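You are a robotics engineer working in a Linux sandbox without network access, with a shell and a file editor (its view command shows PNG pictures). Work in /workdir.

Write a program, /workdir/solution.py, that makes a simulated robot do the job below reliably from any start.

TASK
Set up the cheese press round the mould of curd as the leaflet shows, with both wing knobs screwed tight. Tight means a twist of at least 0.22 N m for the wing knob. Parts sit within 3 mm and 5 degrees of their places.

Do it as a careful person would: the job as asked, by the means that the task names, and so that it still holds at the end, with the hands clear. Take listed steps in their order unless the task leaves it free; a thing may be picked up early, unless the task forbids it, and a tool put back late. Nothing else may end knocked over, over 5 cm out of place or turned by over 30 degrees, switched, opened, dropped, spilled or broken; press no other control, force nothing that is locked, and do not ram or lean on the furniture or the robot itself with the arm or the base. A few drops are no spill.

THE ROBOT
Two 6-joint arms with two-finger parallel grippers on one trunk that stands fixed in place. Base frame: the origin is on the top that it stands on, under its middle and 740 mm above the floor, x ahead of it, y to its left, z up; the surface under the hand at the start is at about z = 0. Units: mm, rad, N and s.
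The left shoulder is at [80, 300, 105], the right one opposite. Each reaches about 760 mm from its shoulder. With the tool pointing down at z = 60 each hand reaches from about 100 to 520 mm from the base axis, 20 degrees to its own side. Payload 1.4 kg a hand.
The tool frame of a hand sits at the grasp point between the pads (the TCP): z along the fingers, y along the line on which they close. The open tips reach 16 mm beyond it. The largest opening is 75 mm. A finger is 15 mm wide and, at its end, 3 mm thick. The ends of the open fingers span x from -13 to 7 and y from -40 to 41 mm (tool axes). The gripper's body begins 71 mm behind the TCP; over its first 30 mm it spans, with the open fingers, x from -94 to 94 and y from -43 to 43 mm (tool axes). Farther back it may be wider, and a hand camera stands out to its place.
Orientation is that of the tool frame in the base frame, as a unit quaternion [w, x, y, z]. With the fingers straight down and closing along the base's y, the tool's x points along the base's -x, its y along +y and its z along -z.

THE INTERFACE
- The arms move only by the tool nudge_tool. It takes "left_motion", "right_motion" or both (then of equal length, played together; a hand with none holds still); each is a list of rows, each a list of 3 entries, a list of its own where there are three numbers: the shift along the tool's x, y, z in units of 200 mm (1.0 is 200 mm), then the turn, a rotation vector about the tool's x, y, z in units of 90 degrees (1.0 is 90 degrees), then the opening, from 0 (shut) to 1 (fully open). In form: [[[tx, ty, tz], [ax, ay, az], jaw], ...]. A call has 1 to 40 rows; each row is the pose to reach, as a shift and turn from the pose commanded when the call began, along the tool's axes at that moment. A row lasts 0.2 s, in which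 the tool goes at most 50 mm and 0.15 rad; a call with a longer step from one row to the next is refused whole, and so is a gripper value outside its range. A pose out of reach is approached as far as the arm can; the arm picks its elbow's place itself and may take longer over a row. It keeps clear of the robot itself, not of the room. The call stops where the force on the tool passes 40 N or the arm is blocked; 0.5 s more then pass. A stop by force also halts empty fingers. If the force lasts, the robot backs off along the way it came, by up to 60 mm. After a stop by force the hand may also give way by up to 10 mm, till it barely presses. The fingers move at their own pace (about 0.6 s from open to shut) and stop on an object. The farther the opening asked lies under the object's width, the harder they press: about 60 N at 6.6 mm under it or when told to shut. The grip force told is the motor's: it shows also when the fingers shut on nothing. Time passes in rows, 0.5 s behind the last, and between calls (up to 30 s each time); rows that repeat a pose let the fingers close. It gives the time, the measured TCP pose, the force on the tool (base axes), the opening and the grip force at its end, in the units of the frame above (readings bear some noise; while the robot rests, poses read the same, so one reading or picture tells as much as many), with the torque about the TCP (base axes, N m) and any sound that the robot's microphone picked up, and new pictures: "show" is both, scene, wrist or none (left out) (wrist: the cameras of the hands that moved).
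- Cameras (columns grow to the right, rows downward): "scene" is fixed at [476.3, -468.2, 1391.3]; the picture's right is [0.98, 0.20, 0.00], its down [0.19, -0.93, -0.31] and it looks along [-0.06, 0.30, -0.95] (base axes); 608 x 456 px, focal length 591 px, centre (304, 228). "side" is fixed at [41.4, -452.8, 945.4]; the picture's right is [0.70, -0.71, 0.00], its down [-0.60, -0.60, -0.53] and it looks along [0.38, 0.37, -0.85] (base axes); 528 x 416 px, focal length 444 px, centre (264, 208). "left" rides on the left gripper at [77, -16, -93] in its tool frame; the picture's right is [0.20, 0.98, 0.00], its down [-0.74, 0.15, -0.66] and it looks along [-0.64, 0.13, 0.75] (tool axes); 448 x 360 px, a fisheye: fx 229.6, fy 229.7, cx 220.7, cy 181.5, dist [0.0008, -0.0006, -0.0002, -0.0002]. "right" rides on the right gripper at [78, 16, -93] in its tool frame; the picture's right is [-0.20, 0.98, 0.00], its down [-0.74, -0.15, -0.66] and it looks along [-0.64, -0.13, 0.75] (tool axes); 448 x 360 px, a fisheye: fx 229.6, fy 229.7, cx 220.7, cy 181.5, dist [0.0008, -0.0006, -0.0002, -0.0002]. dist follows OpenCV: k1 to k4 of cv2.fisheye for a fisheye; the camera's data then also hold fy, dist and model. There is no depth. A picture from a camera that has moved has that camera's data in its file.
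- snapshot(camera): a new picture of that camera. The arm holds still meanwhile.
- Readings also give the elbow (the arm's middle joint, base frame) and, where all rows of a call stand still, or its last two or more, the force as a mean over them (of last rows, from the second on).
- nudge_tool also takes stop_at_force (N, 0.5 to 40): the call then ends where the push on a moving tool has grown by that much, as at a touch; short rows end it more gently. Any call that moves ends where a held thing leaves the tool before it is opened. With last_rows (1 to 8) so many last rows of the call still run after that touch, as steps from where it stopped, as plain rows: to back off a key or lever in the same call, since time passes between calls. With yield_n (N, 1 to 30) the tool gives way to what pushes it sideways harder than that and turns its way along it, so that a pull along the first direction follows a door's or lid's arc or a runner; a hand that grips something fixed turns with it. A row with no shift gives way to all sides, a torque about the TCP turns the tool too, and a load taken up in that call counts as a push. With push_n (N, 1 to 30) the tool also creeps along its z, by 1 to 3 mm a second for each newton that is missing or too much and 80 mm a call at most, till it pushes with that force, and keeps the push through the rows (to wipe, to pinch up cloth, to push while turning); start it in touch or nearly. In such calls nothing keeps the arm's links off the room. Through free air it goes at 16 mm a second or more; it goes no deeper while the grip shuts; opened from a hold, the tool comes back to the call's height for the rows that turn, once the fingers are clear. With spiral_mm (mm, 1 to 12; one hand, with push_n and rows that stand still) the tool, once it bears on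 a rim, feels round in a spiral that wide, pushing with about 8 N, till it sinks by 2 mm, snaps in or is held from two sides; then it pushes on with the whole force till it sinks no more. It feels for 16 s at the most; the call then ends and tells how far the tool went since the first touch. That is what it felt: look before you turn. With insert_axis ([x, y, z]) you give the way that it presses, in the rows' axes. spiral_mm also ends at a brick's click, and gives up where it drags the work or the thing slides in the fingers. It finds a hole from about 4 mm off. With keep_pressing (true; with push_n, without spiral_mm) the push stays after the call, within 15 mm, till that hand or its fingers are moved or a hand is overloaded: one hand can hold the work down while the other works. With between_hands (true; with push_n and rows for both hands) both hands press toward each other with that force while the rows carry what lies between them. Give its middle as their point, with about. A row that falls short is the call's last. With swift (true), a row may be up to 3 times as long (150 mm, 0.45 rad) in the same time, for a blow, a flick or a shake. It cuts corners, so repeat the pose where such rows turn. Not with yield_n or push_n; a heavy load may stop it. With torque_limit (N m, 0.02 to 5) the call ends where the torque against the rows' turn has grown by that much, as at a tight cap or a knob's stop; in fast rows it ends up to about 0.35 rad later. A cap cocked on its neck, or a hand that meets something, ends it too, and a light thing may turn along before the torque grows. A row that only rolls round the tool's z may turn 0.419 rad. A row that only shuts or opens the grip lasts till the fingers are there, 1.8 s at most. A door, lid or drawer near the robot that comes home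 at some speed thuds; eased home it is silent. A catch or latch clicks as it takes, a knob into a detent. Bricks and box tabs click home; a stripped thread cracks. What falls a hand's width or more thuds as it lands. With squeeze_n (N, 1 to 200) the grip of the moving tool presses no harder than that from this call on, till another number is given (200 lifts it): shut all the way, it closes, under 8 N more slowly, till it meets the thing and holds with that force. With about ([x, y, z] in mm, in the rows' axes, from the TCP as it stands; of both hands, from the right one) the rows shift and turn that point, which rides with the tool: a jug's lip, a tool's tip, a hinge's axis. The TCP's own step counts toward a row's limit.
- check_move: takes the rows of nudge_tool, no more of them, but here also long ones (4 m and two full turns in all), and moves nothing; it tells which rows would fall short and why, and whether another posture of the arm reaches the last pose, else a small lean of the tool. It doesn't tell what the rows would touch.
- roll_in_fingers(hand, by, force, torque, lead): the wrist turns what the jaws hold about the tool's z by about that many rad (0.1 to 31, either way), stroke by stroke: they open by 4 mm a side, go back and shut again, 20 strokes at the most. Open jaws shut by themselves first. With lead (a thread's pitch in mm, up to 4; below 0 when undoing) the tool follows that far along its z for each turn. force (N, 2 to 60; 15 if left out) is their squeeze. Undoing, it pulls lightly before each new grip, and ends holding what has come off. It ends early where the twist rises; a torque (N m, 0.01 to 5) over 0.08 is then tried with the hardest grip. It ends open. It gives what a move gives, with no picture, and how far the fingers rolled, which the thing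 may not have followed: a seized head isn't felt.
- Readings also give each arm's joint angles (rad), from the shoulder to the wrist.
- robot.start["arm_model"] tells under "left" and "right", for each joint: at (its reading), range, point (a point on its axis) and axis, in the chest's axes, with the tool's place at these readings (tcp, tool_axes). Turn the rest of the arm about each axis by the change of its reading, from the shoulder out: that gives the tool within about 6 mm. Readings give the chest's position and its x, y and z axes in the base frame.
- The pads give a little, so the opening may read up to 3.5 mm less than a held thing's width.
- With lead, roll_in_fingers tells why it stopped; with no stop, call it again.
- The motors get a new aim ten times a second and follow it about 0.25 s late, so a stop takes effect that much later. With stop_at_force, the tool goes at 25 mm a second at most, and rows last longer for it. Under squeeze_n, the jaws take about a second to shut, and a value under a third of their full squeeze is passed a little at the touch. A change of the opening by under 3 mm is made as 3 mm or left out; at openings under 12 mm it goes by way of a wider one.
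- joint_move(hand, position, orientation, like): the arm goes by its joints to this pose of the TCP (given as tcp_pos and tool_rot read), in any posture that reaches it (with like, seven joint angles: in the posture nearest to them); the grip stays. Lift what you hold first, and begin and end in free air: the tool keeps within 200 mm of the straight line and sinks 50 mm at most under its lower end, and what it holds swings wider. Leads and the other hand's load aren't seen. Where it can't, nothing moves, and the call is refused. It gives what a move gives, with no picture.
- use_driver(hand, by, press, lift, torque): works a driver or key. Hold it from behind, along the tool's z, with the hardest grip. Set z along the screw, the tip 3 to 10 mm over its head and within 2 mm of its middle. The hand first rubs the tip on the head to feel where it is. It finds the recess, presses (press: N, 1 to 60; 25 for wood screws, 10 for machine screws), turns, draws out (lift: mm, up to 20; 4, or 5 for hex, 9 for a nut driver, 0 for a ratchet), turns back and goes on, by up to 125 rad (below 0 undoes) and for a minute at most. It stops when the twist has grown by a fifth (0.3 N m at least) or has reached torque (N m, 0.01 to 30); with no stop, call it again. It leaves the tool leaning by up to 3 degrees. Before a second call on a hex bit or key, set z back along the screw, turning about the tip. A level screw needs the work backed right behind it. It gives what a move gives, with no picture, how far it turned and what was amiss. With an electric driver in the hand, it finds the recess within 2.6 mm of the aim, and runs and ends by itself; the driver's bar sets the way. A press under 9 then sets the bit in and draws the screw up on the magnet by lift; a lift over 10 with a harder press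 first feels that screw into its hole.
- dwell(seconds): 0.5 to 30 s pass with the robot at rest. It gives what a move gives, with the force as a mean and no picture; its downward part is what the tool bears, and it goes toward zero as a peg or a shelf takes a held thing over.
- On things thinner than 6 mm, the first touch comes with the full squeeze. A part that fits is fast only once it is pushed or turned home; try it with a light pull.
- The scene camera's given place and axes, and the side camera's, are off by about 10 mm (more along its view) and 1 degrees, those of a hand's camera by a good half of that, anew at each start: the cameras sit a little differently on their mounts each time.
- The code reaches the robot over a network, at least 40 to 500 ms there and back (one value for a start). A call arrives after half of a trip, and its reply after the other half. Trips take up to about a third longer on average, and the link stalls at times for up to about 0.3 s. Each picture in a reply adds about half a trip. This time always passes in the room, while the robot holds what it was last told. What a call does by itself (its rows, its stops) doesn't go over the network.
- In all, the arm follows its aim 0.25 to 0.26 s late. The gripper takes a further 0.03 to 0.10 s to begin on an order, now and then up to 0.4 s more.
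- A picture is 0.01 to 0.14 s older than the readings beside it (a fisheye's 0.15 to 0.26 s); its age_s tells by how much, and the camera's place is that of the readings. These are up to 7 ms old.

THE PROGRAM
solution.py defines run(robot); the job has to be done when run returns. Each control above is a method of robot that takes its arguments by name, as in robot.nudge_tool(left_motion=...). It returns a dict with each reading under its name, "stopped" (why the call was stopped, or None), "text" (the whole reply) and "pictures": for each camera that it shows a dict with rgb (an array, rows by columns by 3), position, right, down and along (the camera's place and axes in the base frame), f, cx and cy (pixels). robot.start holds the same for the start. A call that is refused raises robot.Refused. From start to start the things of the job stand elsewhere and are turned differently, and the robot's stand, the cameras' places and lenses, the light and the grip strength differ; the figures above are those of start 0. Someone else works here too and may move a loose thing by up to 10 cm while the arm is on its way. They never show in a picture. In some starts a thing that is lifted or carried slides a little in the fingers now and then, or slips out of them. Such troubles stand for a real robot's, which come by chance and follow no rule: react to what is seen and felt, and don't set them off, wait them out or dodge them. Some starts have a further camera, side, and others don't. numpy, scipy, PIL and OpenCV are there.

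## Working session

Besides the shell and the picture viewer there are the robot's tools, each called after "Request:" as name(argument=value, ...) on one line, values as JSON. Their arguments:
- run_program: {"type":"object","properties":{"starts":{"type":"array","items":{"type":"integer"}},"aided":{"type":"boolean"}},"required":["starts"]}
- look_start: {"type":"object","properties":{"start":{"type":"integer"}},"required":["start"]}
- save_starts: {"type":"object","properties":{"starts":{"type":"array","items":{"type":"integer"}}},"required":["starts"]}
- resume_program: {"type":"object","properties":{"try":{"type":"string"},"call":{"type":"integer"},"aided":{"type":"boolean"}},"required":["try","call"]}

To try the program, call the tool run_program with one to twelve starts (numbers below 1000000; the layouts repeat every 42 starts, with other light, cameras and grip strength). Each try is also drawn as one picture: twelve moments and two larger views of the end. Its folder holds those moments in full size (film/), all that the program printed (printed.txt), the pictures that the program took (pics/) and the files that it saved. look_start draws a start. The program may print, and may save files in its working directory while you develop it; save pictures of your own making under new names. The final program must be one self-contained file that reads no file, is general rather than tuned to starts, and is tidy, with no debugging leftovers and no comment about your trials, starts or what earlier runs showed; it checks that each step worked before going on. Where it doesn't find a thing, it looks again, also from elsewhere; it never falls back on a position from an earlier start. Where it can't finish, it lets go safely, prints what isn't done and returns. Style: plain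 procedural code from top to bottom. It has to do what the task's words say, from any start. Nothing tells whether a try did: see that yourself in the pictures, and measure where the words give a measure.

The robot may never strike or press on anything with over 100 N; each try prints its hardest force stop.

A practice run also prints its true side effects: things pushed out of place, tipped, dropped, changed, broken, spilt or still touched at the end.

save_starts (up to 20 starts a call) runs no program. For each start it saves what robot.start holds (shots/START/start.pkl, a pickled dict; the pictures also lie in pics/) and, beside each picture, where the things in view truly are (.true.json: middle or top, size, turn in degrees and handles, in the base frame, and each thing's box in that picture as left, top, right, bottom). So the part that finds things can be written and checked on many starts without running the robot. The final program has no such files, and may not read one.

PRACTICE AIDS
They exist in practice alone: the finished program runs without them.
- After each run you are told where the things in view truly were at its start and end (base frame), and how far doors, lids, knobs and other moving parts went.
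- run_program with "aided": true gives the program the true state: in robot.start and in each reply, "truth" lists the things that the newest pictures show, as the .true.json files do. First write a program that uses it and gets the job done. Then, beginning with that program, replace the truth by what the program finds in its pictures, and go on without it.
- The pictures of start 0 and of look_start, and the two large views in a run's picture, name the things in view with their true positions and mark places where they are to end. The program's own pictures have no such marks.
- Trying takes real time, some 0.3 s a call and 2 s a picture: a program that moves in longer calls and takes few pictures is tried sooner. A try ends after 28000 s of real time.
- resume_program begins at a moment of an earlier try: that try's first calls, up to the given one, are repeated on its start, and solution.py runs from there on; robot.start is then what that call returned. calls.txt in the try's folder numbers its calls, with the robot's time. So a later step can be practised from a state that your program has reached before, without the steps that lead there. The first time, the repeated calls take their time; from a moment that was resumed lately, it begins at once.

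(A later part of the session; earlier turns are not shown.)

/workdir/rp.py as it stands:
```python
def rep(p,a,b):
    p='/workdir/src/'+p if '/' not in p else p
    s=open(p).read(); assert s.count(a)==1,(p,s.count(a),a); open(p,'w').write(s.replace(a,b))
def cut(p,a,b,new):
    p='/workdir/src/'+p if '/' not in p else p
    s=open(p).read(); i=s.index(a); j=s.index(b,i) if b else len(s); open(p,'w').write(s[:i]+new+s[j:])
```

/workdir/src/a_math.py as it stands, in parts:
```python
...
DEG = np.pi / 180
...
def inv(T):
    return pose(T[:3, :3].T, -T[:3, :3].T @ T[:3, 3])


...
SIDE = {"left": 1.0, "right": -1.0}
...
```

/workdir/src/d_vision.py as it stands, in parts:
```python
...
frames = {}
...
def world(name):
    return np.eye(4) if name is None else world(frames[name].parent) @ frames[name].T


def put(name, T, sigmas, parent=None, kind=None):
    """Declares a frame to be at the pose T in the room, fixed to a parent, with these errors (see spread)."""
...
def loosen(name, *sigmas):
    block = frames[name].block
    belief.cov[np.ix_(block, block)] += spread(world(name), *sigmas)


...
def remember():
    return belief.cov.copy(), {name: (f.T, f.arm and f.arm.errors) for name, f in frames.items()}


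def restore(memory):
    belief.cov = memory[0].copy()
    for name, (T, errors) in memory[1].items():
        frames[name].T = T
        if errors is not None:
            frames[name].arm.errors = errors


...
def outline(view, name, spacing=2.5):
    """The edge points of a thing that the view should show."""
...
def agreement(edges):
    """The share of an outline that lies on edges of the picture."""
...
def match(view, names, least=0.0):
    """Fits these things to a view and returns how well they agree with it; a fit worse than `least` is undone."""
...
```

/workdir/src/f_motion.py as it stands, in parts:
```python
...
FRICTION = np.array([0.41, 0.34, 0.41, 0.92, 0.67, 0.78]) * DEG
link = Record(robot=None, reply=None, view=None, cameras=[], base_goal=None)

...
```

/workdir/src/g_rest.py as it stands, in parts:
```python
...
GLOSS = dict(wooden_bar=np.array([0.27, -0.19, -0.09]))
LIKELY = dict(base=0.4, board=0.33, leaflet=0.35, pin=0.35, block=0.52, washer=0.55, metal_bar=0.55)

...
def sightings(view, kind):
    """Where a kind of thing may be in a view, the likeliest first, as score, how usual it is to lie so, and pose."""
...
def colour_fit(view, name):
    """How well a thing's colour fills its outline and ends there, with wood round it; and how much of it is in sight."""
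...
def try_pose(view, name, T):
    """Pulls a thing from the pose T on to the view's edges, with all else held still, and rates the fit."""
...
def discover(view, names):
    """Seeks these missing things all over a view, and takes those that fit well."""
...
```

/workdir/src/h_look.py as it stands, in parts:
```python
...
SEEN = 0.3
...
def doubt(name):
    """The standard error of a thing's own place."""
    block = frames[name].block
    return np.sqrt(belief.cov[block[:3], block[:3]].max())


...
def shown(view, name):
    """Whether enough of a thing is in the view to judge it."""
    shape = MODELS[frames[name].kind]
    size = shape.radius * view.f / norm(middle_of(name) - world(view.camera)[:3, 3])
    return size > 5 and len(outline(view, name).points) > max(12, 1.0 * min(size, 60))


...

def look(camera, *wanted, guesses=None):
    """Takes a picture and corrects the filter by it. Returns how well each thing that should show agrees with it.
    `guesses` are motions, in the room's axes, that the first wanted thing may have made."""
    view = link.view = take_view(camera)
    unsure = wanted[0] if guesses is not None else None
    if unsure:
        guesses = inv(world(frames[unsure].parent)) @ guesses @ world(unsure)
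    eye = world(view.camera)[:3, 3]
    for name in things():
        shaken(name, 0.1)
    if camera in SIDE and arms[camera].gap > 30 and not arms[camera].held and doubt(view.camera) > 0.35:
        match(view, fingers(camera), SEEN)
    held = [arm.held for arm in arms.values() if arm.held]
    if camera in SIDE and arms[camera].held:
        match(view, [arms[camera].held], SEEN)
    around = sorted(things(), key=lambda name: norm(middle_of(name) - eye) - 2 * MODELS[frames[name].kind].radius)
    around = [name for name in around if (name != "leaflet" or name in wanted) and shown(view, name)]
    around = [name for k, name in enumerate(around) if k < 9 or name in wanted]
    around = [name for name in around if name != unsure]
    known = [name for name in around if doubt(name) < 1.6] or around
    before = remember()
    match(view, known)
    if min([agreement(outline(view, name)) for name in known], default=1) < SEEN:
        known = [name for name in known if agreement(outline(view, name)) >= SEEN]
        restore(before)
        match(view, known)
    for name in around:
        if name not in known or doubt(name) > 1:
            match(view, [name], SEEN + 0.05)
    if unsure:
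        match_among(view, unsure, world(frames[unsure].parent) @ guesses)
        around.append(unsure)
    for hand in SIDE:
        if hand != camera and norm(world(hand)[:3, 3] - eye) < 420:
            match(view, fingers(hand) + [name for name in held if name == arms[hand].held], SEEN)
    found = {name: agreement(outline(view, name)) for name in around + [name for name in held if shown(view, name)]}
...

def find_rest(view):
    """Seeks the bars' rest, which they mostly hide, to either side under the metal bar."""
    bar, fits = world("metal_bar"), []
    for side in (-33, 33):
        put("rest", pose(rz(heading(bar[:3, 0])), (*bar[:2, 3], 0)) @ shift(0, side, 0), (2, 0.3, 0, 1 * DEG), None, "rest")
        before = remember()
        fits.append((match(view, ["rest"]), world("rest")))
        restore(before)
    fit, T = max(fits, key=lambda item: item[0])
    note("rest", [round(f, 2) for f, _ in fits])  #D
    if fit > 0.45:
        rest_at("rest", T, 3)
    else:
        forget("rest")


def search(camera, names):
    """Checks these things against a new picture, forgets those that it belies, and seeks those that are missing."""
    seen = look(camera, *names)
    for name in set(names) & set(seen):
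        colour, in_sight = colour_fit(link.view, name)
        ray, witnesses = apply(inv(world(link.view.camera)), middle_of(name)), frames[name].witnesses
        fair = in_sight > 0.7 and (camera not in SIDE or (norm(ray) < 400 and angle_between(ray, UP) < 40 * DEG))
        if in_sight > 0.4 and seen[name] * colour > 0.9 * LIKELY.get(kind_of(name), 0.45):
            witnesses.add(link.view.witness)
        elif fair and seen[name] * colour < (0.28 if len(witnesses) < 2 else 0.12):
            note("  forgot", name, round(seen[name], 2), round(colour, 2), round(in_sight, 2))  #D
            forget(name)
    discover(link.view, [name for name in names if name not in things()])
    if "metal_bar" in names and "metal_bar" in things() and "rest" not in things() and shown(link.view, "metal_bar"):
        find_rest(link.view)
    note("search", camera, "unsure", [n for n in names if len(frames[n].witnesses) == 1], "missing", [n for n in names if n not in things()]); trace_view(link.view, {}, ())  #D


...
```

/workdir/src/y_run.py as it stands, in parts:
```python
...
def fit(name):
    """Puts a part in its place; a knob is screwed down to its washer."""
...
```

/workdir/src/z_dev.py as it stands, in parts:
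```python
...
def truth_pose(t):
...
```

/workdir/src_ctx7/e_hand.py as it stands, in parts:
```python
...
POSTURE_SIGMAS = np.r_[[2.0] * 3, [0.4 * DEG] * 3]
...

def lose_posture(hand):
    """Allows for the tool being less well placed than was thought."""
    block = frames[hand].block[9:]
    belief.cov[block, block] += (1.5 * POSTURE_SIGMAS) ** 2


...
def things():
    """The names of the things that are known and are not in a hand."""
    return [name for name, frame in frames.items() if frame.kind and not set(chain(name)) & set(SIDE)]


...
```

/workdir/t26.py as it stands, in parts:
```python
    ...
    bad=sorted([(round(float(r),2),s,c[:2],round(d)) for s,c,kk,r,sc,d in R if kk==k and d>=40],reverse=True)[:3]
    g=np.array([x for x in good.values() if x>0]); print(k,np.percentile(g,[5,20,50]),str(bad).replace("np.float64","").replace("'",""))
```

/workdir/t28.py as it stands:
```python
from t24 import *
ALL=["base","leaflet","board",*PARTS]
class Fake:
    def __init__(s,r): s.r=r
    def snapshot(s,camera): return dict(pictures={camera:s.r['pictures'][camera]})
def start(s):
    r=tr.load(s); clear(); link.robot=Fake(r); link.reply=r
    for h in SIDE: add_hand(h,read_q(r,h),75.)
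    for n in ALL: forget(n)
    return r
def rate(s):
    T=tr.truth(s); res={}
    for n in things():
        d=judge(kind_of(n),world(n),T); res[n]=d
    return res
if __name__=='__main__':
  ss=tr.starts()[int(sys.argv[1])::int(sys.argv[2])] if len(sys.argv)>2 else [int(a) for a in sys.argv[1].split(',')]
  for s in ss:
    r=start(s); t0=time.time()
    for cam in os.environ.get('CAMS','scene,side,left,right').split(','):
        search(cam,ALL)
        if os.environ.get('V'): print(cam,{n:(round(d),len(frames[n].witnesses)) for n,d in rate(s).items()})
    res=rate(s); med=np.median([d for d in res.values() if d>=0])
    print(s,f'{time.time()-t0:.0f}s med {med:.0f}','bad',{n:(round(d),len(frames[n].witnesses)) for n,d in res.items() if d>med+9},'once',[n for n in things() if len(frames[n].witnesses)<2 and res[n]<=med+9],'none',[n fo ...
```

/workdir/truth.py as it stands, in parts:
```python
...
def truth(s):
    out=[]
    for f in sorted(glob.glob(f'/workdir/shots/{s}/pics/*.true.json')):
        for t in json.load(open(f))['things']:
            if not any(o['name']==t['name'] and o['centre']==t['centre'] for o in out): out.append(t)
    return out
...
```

View /workdir/v/a.png

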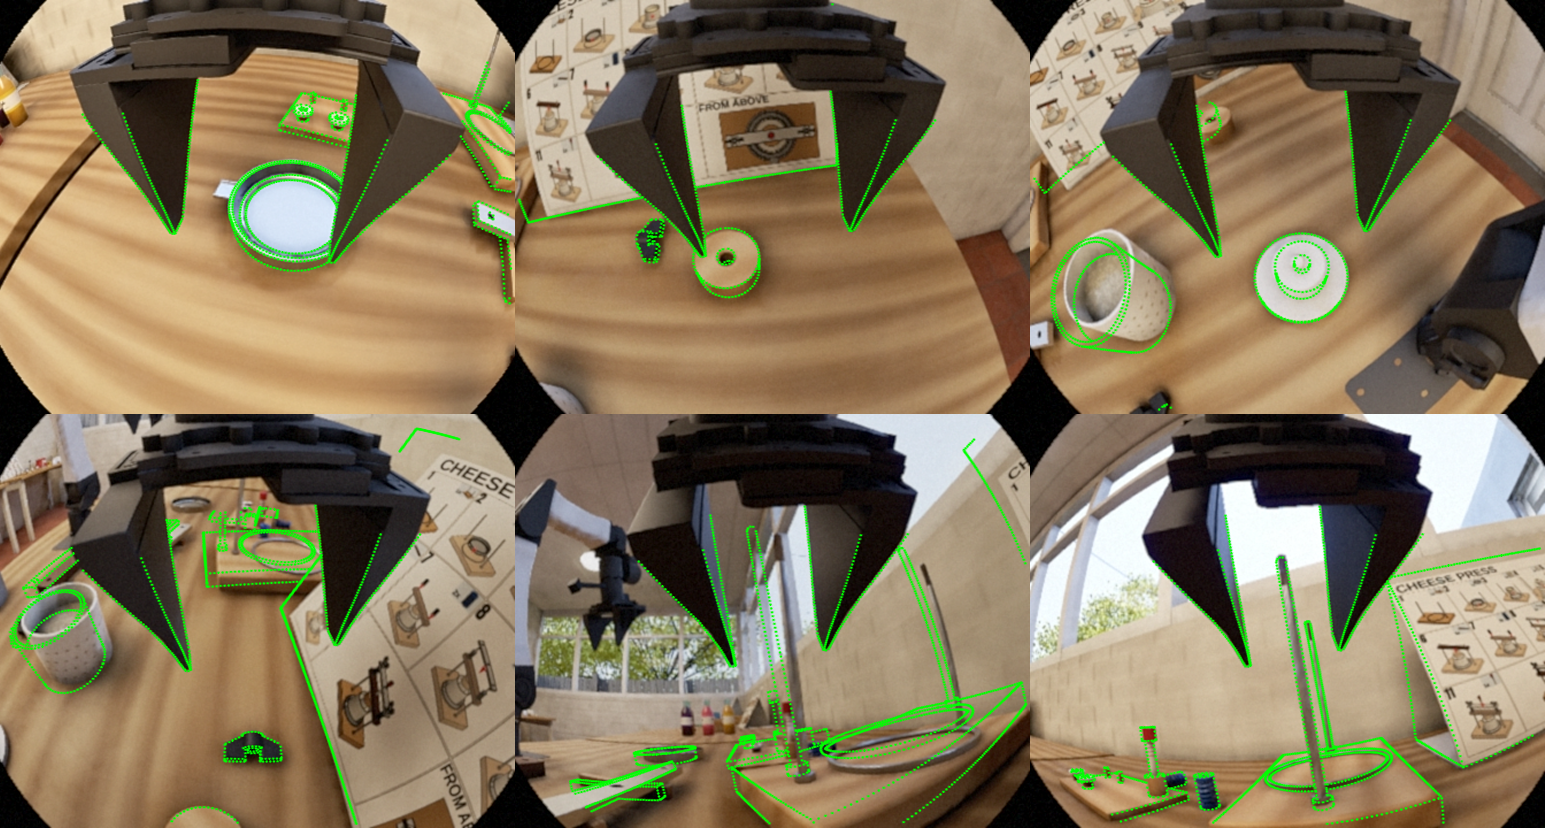

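```bash
cd /workdir && python3 - <<'E'
from rp import *
f='src/h_look.py'
rep(f,'''def look(camera, *wanted, guesses=None):''','''def match_together(view, names):
    """Fits a view to these things, leaving out those that don't agree with it, and returns the others."""
    before = remember()
    match(view, names)
    good = [name for name in names if agreement(outline(view, name)) >= SEEN]
    if len(good) < len(names):
        restore(before)
        match(view, good)
    return good


def line_up(view, camera, names):
    """Fits a view to the things in it; if many don't agree, tries again, allowing for a larger error of the camera."""
    before = remember()
    good = match_together(view, names)
    if len(good) < 0.7 * len(names):
        first = remember()
        restore(before)
        if camera in SIDE:
            lose_posture(camera, 5)
        else:
            loosen(view.camera, 8, 12, 0.8 * DEG, 0.8 * DEG)
        again = match_together(view, names)
        note("  lined up anew", len(good), len(again), "of", len(names))  #D
        if len(again) > max(len(good), 1) or ("base" in again and "base" not in good):
            return again
        restore(first)
    return good


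def look(camera, *wanted, guesses=None):''')
rep(f,'if (name != "leaflet" or name in wanted) and shown(view, name)]','if name != "leaflet" and shown(view, name)]')
cut(f,'    known = [name for name in around if doubt(name) < 1.6] or around','    for name in around:\n        if name not in known','''    known = line_up(view, camera, [name for name in around if doubt(name) < 1.6] or around)
''')
rep('src/e_hand.py','def lose_posture(hand):','def lose_posture(hand, times=1.5):')
rep('src/e_hand.py','(1.5 * POSTURE_SIGMAS)','(times * POSTURE_SIGMAS)')
rep(f,'''def find_rest(view):''','''def find_leaflet(view):
    """Fits the leaflet by itself, as its few long edges could mislead the filter, and keeps the best fit of all views."""
    leaflet = frames["leaflet"]
    fits = [(link.leaflet_fit, world("leaflet"), leaflet.parent)]
    for _, _, T in sightings(view, "leaflet")[:6]:
        rating = try_pose(view, "leaflet", T) * colour_fit(view, "leaflet")[1]
        fits.append((rating, world("leaflet"), None if view.fisheye else view.camera))
    link.leaflet_fit, T, parent = max(fits, key=lambda fit: fit[0])
    put("leaflet", T, (0, 0, 0, 0), parent, "leaflet" if link.leaflet_fit > 0.15 else None)


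def find_rest(view):''')
rep(f,'''    discover(link.view, [name for name in names if name not in things()])
''','''    discover(link.view, [name for name in names if name not in things() and name != "leaflet"])
    if "leaflet" in names:
        find_leaflet(link.view)
''')
rep('src/f_motion.py','base_goal=None)','base_goal=None, leaflet_fit=0.0)')
rep('src/g_rest.py',' leaflet=0.35,','')
E
sed -i 's/link.reply=r/link.reply=r; link.leaflet_fit=0/' t28.py
cat > t40.py <<'E'
from t28 import *
def note(*a):
    if a[0] in('rest','  lined up anew'): print(*a,end=' ')
search.__globals__['note']=note
for s in map(int,sys.argv[1].split(',')):
    start(s); print('\n',s,end=' ')
    for cam in ('scene','side','left','right'):
        search(cam,ALL); r=rate(s); t=[t for t in tr.truth(s) if t['name']=='leaflet']
        print('|',cam[:2],'med',round(np.median(list(r.values()))),'L %.2f'%link.leaflet_fit,(inv(truth_pose(t[0]))@world('leaflet'))[:2,3].round() if t else '','R',round(r.get('rest',-1)),end=' ')
E
export OMP_NUM_THREADS=1; python3 t40.py 0,6,12,14,16,26 > o0.txt & python3 t40.py 7,25,33,41,28,19 > o1.txt; wait; cat o0.txt o1.txt | sed 's/np.float64//g; s/  */ /g'
```

```text
 0 rest [(0.37), (0.65)] | sc med 22 L 0.50 [21. 2.] R -1 | si med 23 L 0.52 [20. 19.] R -1 | le med 21 L 0.52 [17. 19.] R -1 | ri med 21 L 0.52 [17. 17.] R -1 
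 6 rest [(0.25), (0.73)] | sc med 26 L 0.39 [-34. 4.] R -1 | si med 24 L 0.39 [-30. 1.] R -1 | le med 22 L 0.39 [-27. -0.] R -1 | ri med 22 L 0.39 [-25. -1.] R -1 
 12 rest [(0.34), (0.68)] | sc med 5 L 0.44 R 64 | si med 3 L 0.51 R 64 | le med 3 L 0.51 R 64 | ri med 3 L 0.51 R 64 
 14 rest [(0.36), (0.74)] | sc med 10 L 0.46 R 70 | si med 10 L 0.46 R 70 | le med 8 L 0.46 R 68 | ri med 7 L 0.46 R 68 
 16 rest [(0.24), (0.68)] | sc med 20 L 0.38 [-70. 20.] R -1 | si med 19 L 0.38 [-73. 19.] R -1 | le med 18 L 0.38 [-72. 18.] R -1 | ri med 17 L 0.38 [-70. 15.] R -1 
 26 rest [(0.38), (0.65)] | sc med 12 L 0.30 [-8. 19.] R -1 | si med 15 L 0.30 [-9. 21.] R -1 | le med 14 L 0.30 [-3. 20.] R -1 lined up anew 1 1 of 2 | ri med 14 L 0.30 [-3. 21.] R -1 
 7 rest [(0.28), (0.75)] | sc med 11 L 0.42 [-11. 17.] R -1 | si med 11 L 0.42 [-12. 19.] R -1 | le med 13 L 0.42 [-10. 12.] R -1 | ri med 12 L 0.42 [-8. 12.] R -1 
 25 rest [(0.45), (0.68)] | sc med 25 L 0.48 R 88 | si med 25 L 0.49 R 86 | le med 22 L 0.49 R 84 | ri med 20 L 0.49 R 82 
 33 rest [(0.27), (0.76)] | sc med 17 L 0.58 R 81 | si med 19 L 0.58 R 80 | le med 18 L 0.58 R 79 | ri med 17 L 0.58 R 78 
 41 rest [(0.24), (0.53)] | sc med 23 L 0.16 R 83 | si med 14 L 0.32 R 83 | le med 11 L 0.32 R 82 | ri med 10 L 0.32 R 82 
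 28 rest [(0.58), (0.7)] | sc med 10 L 0.45 R 67 | si med 7 L 0.45 R 68 | le med 6 L 0.45 R 68 | ri med 5 L 0.45 R 67 
 19 rest [(0.36), (0.61)] | sc med 18 L 0.21 [-41. 19.] R 78 | si med 15 L 0.39 [-7. 22.] R 77 | le med 11 L 0.39 [-8. 20.] R 75 | ri med 11 L 0.39 [-8. 20.] R 74 
```

```bash
cd /workdir && ls && wc -l src/*.py && cat build.py && cat t40.py
```

```text
D.json
__pycache__
build.py
col.pkl
dev.py
dv.py
fit1.pkl
fit1.py
fit1b.pkl
fit2.py
fit3.py
fit4.pkl
fit4.py
fit5.pkl
fit5.py
fr.py
fr2.py
hand.npy
kin0.py
lg
mont.py
o0.txt
o1.txt
old
p1.txt
p2.txt
pics
plantest.py
resume.txt
rp.py
runs
setd.py
shotcams.pkl
shots
show.py
solution.py
src
src_ctx7
start0
t1.py
t10.py
t11.py
t12.py
t13.py
t14.py
t15.py
t16.py
t17.py
t18.py
t19.py
t2.py
t20.py
t21.py
t22.py
t23.py
t24.py
t25.py
t26.py
t27.py
t28.py
t29.py
t3.py
t30.py
t31.py
t32.py
t33.py
t34.py
t35.py
t36.py
t37.py
t38.py
t39.py
t4.pkl
t4.py
t40.py
t5.py
t6.py
t7.py
t8.py
t9.py
truth.py
up.py
v
   171 src/a_math.py
   100 src/b_shapes.py
    54 src/c_models.py
   311 src/d_vision.py
   195 src/e_hand.py
   229 src/f_motion.py
   238 src/g_rest.py
   324 src/h_look.py
   170 src/i_grasp.py
   363 src/j_steps.py
   303 src/k_knobs.py
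     4 src/x_dev.py
   144 src/y_run.py
   119 src/z_dev.py
  2725 total
#!/usr/bin/env python3
import sys,glob,re
mode=sys.argv[1] if len(sys.argv)>1 else 'dev'
text=''
for f in sorted(glob.glob('/workdir/src/[a-z]_*.py')):
    if mode=='final' and f.endswith('_dev.py'): continue
    text+=open(f).read()
if mode=='final': text=''.join(l for l in text.splitlines(True) if not l.rstrip().endswith('#D'))
else: text='import os\nos.environ["OMP_NUM_THREADS"]=os.environ["OPENBLAS_NUM_THREADS"]="1"\n'+text
compile(text,'solution.py','exec')
open('/workdir/solution.py','w').write(text); print(mode,text.count('\n'),'lines')
from t28 import *
def note(*a):
    if a[0] in('rest','  lined up anew'): print(*a,end=' ')
search.__globals__['note']=note
for s in map(int,sys.argv[1].split(',')):
    start(s); print('\n',s,end=' ')
    for cam in ('scene','side','left','right'):
        search(cam,ALL); r=rate(s); t=[t for t in tr.truth(s) if t['name']=='leaflet']
        print('|',cam[:2],'med',round(np.median(list(r.values()))),'L %.2f'%link.leaflet_fit,(inv(truth_pose(t[0]))@world('leaflet'))[:2,3].round() if t else '','R',round(r.get('rest',-1)),end=' ')
```

```bash
cd /workdir && cat src/y_run.py src/x_dev.py src/z_dev.py
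```

```text
# ---------------------------------------------------------------- the job

PARTS = ["dish", "mould", "follower", "block", "wooden_bar", "spring 1", "spring 2", "metal_bar", "washer 1", "washer 2", "knob 1", "knob 2", "pin"]


def seat_of(name):
    kind, x = kind_of(name), ROD_X if name.endswith("1") else -ROD_X
    if kind == "dish":
        return make_seat(kind, "base", RING_TOP, "base", PLATE_TOP)
    if kind == "mould":
        return make_seat(kind, "dish", 10, "dish", DISH_FLOOR)
    if kind == "follower":
        return make_seat(kind, "mould", HEIGHT["mould"], "mould", CURD_TOP, drops=(0, 4, 8))
    if kind == "block":
        return make_seat(kind, "follower", HEIGHT["follower"], "follower", FOLLOWER_BOSS)
    if kind == "wooden_bar":
        return make_seat(kind, "base", ROD_TOP, "block", HEIGHT["block"], drops=(0, 4, 12, 25, 40))
    if kind == "spring":
        return make_seat(kind, "base", ROD_TOP, "wooden_bar", HEIGHT["wooden_bar"], x, drops=(0, 10, 25, 40))
    if kind == "metal_bar":
        return make_seat(kind, "base", ROD_TOP, "spring 1", HEIGHT["spring"], drops=(0, 6, 12))
    if kind == "washer":
        return make_seat(kind, "base", ROD_TOP, "metal_bar", HEIGHT["metal_bar"], x, drops=(4, 8, 12))
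    if kind == "knob":
        return make_seat(kind, "base", ROD_TOP, "base", ROD_TOP - 2.3, x)
    return make_seat(kind, "metal_bar", HEIGHT["metal_bar"], "wooden_bar", HEIGHT["wooden_bar"], drops=(0, 10, 20))


def release(hand):
    """Empties a hand: a part is left in its seat if it is in, and else set aside."""
    arm, name = arms[hand], arms[hand].held
    if arm.jaw > 0.1:
        return
    set_jaws(hand, 0)
    if name and not holds(hand):
        arm.held = None
        forget(name)
    elif name and not on_guide(name, seat_of(name)):
        return put_aside(hand)
    let_go(hand, min(arm.gap + 18, 75), "base")


def recover(name):
    """After a setback: empties the hands, and looks afresh where the press and the part are."""
    for hand, arm in arms.items():
        arm.mishaps.append(world(hand))
        lose_posture(hand)
    if "base" in things():
        find_press()
    for hand in SIDE:
        release(hand)
    if name in PARTS and on_guide(name, seat_of(name)):
        loosen(name, 1, 1, 0, 0 if spins(name) else 30 * DEG * (kind_of(name) == "knob"))
        see_from_side(name, seat_of(name))
    elif name in PARTS:
        frames[name].witnesses.clear()
        if name in things():
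            shaken(name, 5)
        find([name])


def survey(_):
    find(["base", "leaflet", "board", *PARTS])
    dev_survey()  #D
    if "base" not in things():
        raise Setback("the base of the press isn't found")
    link.base_goal = handier_base()


def set_base(_):
    """Draws the base within reach if need be, and takes the farther rod to be the first."""
    if link.base_goal is not None:
        draw_base_near(link.base_goal)
    if norm(rod_feet(world("base"))).argmax() == 0:
        rest_at("base", world("base") @ pose(rz(np.pi)), 2)


def fit(name):
    """Puts a part in its place; a knob is screwed down to its washer."""
    if name not in things():
        raise Setback(f"the {name} isn't found")
    seat, seen = seat_of(name), True
    if kind_of(name) == "knob":
        if not on_guide(name, seat):
            start_thread(fetch(name, seat), name, seat)
            dev_step("turn " + name)  #D
        return screw_down(name, False)
    if not on_guide(name, seat):
        hand = fetch(name, seat)
        seen = set_home(hand, name, seat, *lower_into(hand, name, seat, feel_in))
    make_sure(name, seat, seen)


def tighten(name):
    if not on_guide(name, seat_of(name)):
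        fit(name)
    screw_down(name, True)


STEPS = ([(survey, "parts"), (set_base, "base")] + [(fit, name) for name in PARTS[:-1]]
         + [(tighten, name) for name in ("knob 2", "knob 1", "knob 2")] + [(fit, "pin")])


def persist(step, name):
    """Does a step, putting things to rights after each setback, and tells whether it has worked."""
    for arm in arms.values():
        arm.mishaps.clear()
    for attempt in range(8):
        try:
            if attempt:
                recover(name)
            step(name)
            return True
        except Setback as why:
            print(f"{step.__name__} {name}: {why}")
            note("SETBACK", why)  #D
    return False


def stand_clear():
    for action, hand in itertools.product((release, park), SIDE):
        try:
            action(hand)
        except Setback as why:
            print(why)


def run(robot):
    link.robot, link.reply = robot, robot.start
    link.cameras = [camera for camera in robot.start["pictures"] if camera not in SIDE]
    for hand in SIDE:
        add_hand(hand, read_joints(robot.start, hand), robot.start[hand + "_finger_gap"])
    for name in ["base", "leaflet", "board", *PARTS]:
        forget(name)
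    todo = list(STEPS)
    dev_start(robot, todo)  #D
    while todo and persist(*todo[0]):
        dev_truth(todo[0][1])  #D
        todo.pop(0)
        dev_step(todo and f"{todo[0][0].__name__} {todo[0][1]}", todo)  #D
    stand_clear()
    print("Not done: " + ", ".join(f"{step.__name__} {name}" for step, name in todo) if todo else "The press is set up.")


def knob_truth():
    return " ".join(f"{KIND[t['name']][0]}{t['centre'][0]:.0f},{t['centre'][1]:.0f},{t['foot_top_z'][0]:.0f}/{t['yaw']:.0f}" for t in DEV.truth if KIND[t["name"]] in ("base",) or (KIND[t["name"]] == "knob" and t["centre"][2] > 100))


# ---------------------------------------------------------------- development only
import glob, os, pickle, sys, time
sys.path.insert(0, "/workdir")
np.set_printoptions(precision=2, suppress=True, linewidth=170, floatmode="maxprec")
KIND = {'cheese press base': 'base', 'whey dish': 'dish', 'curd mould': 'mould', 'follower disc': 'follower', 'pusher block': 'block', 'wooden pressing bar': 'wooden_bar', 'metal cross bar': 'metal_bar', 'press spring': 'spring', 'nylon washer': 'washer', 'wing knob': 'knob', 'gauge pin': 'pin', 'peg board': 'board', 'bar rest': 'rest', 'leaflet': 'leaflet'}
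DEV = Record(older=[], calls=0, views=0, truth=[], start=None, offline=False)


class Counting:
    def __init__(self, robot): self.robot = robot
    def __getattr__(self, key):
        f = getattr(self.robot, key)
        if not callable(f) or key == "Refused": return f
        def call(**kw):
            r = f(**kw); DEV.calls += 1
            if key == "snapshot" and r.get("truth"): DEV.older = (DEV.truth + DEV.older)[:60]; DEV.truth = r["truth"]
            return r
        return call


def note(*a):
    if DEV.offline: return
    with open("log.txt", "a") as f: print(f"[{DEV.calls} {link.reply.get('clock', 0):.0f}s]", *a, file=f)


def truth_pose(t):
    k = KIND[t['name']]; c = np.array(t['centre']); yaw = t['yaw'] * DEG
    if t['tilt'] > 60:
        return shift(c[0], c[1], 0) @ pose(rz(yaw)) @ RESTING[k][-1]
    T = pose(rz(yaw), [c[0], c[1], t['foot_top_z'][0]])
    if k == 'wooden_bar' and t['tilt'] > 2:
        to = rz(-yaw) @ (np.array([260, 130 if c[1] > -50 else -130, 0]) - c)
        if t['tilt'] > 15: return pose(rz(yaw) @ rx(np.sign((rz(-yaw) @ [1, 0, 0])[1]) * t['tilt'] * DEG), c) @ shift(0, 0, -9.1)
        return pose(rz(yaw) @ ry(-np.sign(to[0]) * t['tilt'] * DEG), c) @ shift(0, 0, -9.1)
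    return T @ shift(0, 8, 0) if k == 'dish' else T


def draw(view, names, s=2, rgb=None, crop=None, gamma=0.8, colours={}):
    im = (np.clip((view.rgb if rgb is None else rgb) / 255., 0, 1) ** gamma * 255).astype(np.uint8)[..., ::-1]
    im = cv2.resize(im, None, fx=s, fy=s, interpolation=cv2.INTER_CUBIC)
    for n in names:
        e = outline(view, n, 3.5)
        if len(e.points) < 1: continue
        for p in linearise(e)[0]: cv2.circle(im, tuple(((p + 0.5) * s * 16 - 8).astype(int)), 10 if s < 3 else 16, colours.get(n, (0, 255, 0)), -1, cv2.LINE_AA, 4)
    if crop is not None:
        c, r = crop; x0, y0 = int((c[0] - r) * s), int((c[1] - r) * s); w = int(2 * r * s)
        im = cv2.copyMakeBorder(im, w, w, w, w, 0)[y0 + w:y0 + 2 * w, x0 + w:x0 + 2 * w]
    return im[::-1, ::-1].copy() if view.fisheye else im


def dev_state():
    return dict(frames=frames, arms=arms, cov=belief.cov, calls=DEV.calls, views=DEV.views, extra={k: v for k, v in vars(link).items() if k not in ("robot", "reply", "view")})


def load_state(s):
    frames.clear(); frames.update(s["frames"]); arms.clear(); arms.update(s["arms"]); belief.cov = s["cov"]
    for a in arms.values(): a.mishaps = getattr(a, "mishaps", [])
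    DEV.calls, DEV.views = s["calls"], s["views"]; vars(link).update(s.get("extra", {}))


def trace_view(view, found, wanted):
    if DEV.offline: return
    DEV.views += 1; os.makedirs("dbg", exist_ok=True); tag = f"dbg/{DEV.views:03d}_{view.camera.split()[0]}"
    s = dev_state(); s["cov"] = s["cov"].astype(np.float32)
    pickle.dump(dict(state=s, picture={**view.picture, "rgb": cv2.imencode(".png", view.picture["rgb"])[1]}, camera=view.camera, found=found, truth=DEV.truth), open(tag + ".pkl", "wb"))
    low = {n: round(a, 2) for n, a in found.items() if a < 0.3 or n in wanted[:2]}
    if found and "knob" not in str(wanted) or min(low.values(), default=1) < 0.4: note("look", DEV.views, view.camera.split()[0], len(found), low)


def dev_truth(name):
    if name not in things(): return
    for t in DEV.truth:
        if KIND[t["name"]] in (frames[name].kind, "base") and (t["centre"][2] > 35 or name == "base"):
            note("  truth", KIND[t["name"]], t["centre"], t["foot_top_z"], t["yaw"], t["tilt"])
    note("  mine", world(name)[:3, 3], round(heading(world(name)[:3, 0]) / DEG, 1), "base", world("base")[:3, 3], round(heading(world("base")[:3, 0]) / DEG, 1))


def dev_step(name, todo=None):
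    os.makedirs("ck", exist_ok=True)
    if todo is not None: DEV.left = len(todo)
    pickle.dump(dict(state=dev_state(), left=DEV.left, q={h: arms[h].q for h in arms}, clock=link.reply["clock"]), open(f"ck/{DEV.calls}.pkl", "wb"))
    note("=====", name, "checkpoint", DEV.calls, "cpu", round(time.process_time()))


def dev_start(robot, todo):
    link.robot = Counting(robot)
    if robot.start["clock"] > 0.5:
        best = None
        for f in glob.glob(open("/workdir/resume.txt").read().strip() + "/ck/*.pkl"):
            c = pickle.load(open(f, "rb")); d = sum(np.abs(c["q"][h] - read_joints(robot.start, h)).sum() for h in SIDE) + 1e-4 * abs(c["clock"] - robot.start["clock"])
            if best is None or d < best[0]: best = d, c, f
        load_state(best[1]["state"]); print("resumed", best[2], best[0]); take_readings(robot.start)
        del todo[:len(todo) - best[1]["left"]]
    DEV.left = len(todo); DEV.first = robot.start.get("truth") or []


def dev_survey():
    out = {}
    for n in things():
        ts = [norm(np.array(t["centre"]) - middle_of(n)) for t in DEV.first + DEV.truth + DEV.older if KIND[t["name"]] == kind_of(n)]
        if ts: out[n] = round(min(ts))
    note("survey", out)


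def dev_move(hand, was, part):
    arm = arms[hand]
    if np.abs(part[-1][0] - arm.q).max() > 7 * DEG: note("LAG", (part[-1][0] - arm.q) / DEG, link.reply["text"][:300].replace("\n", " "))
    with open("moves.pkl", "ab") as f:
        pickle.dump(dict(hand=hand, call=DEV.calls, q0=was[0], c0=was[1], rows=np.array([c for c, _ in part]), q=arm.q, held=arm.held, load=load_give(hand, arm.q), stopped=link.reply["stopped"], force=link.reply[hand + "_contact_force"], torque=link.reply[hand + "_torque"]), f)


def dev_rel(name):
    ts = {KIND[t["name"]]: t for t in sorted(DEV.truth, key=lambda t: -norm(np.array(t["centre"]) - world(name)[:3, 3]))}
    k = frames[name].kind
    if k in ts and "base" in ts:
        mine = apply(world(name), MODELS[k].middle) - world("base")[:3, 3]; true = np.array(ts[k]["centre"]) - [*ts["base"]["centre"][:2], 0]
        note("   belief - truth", (mine - true).round(0))
```

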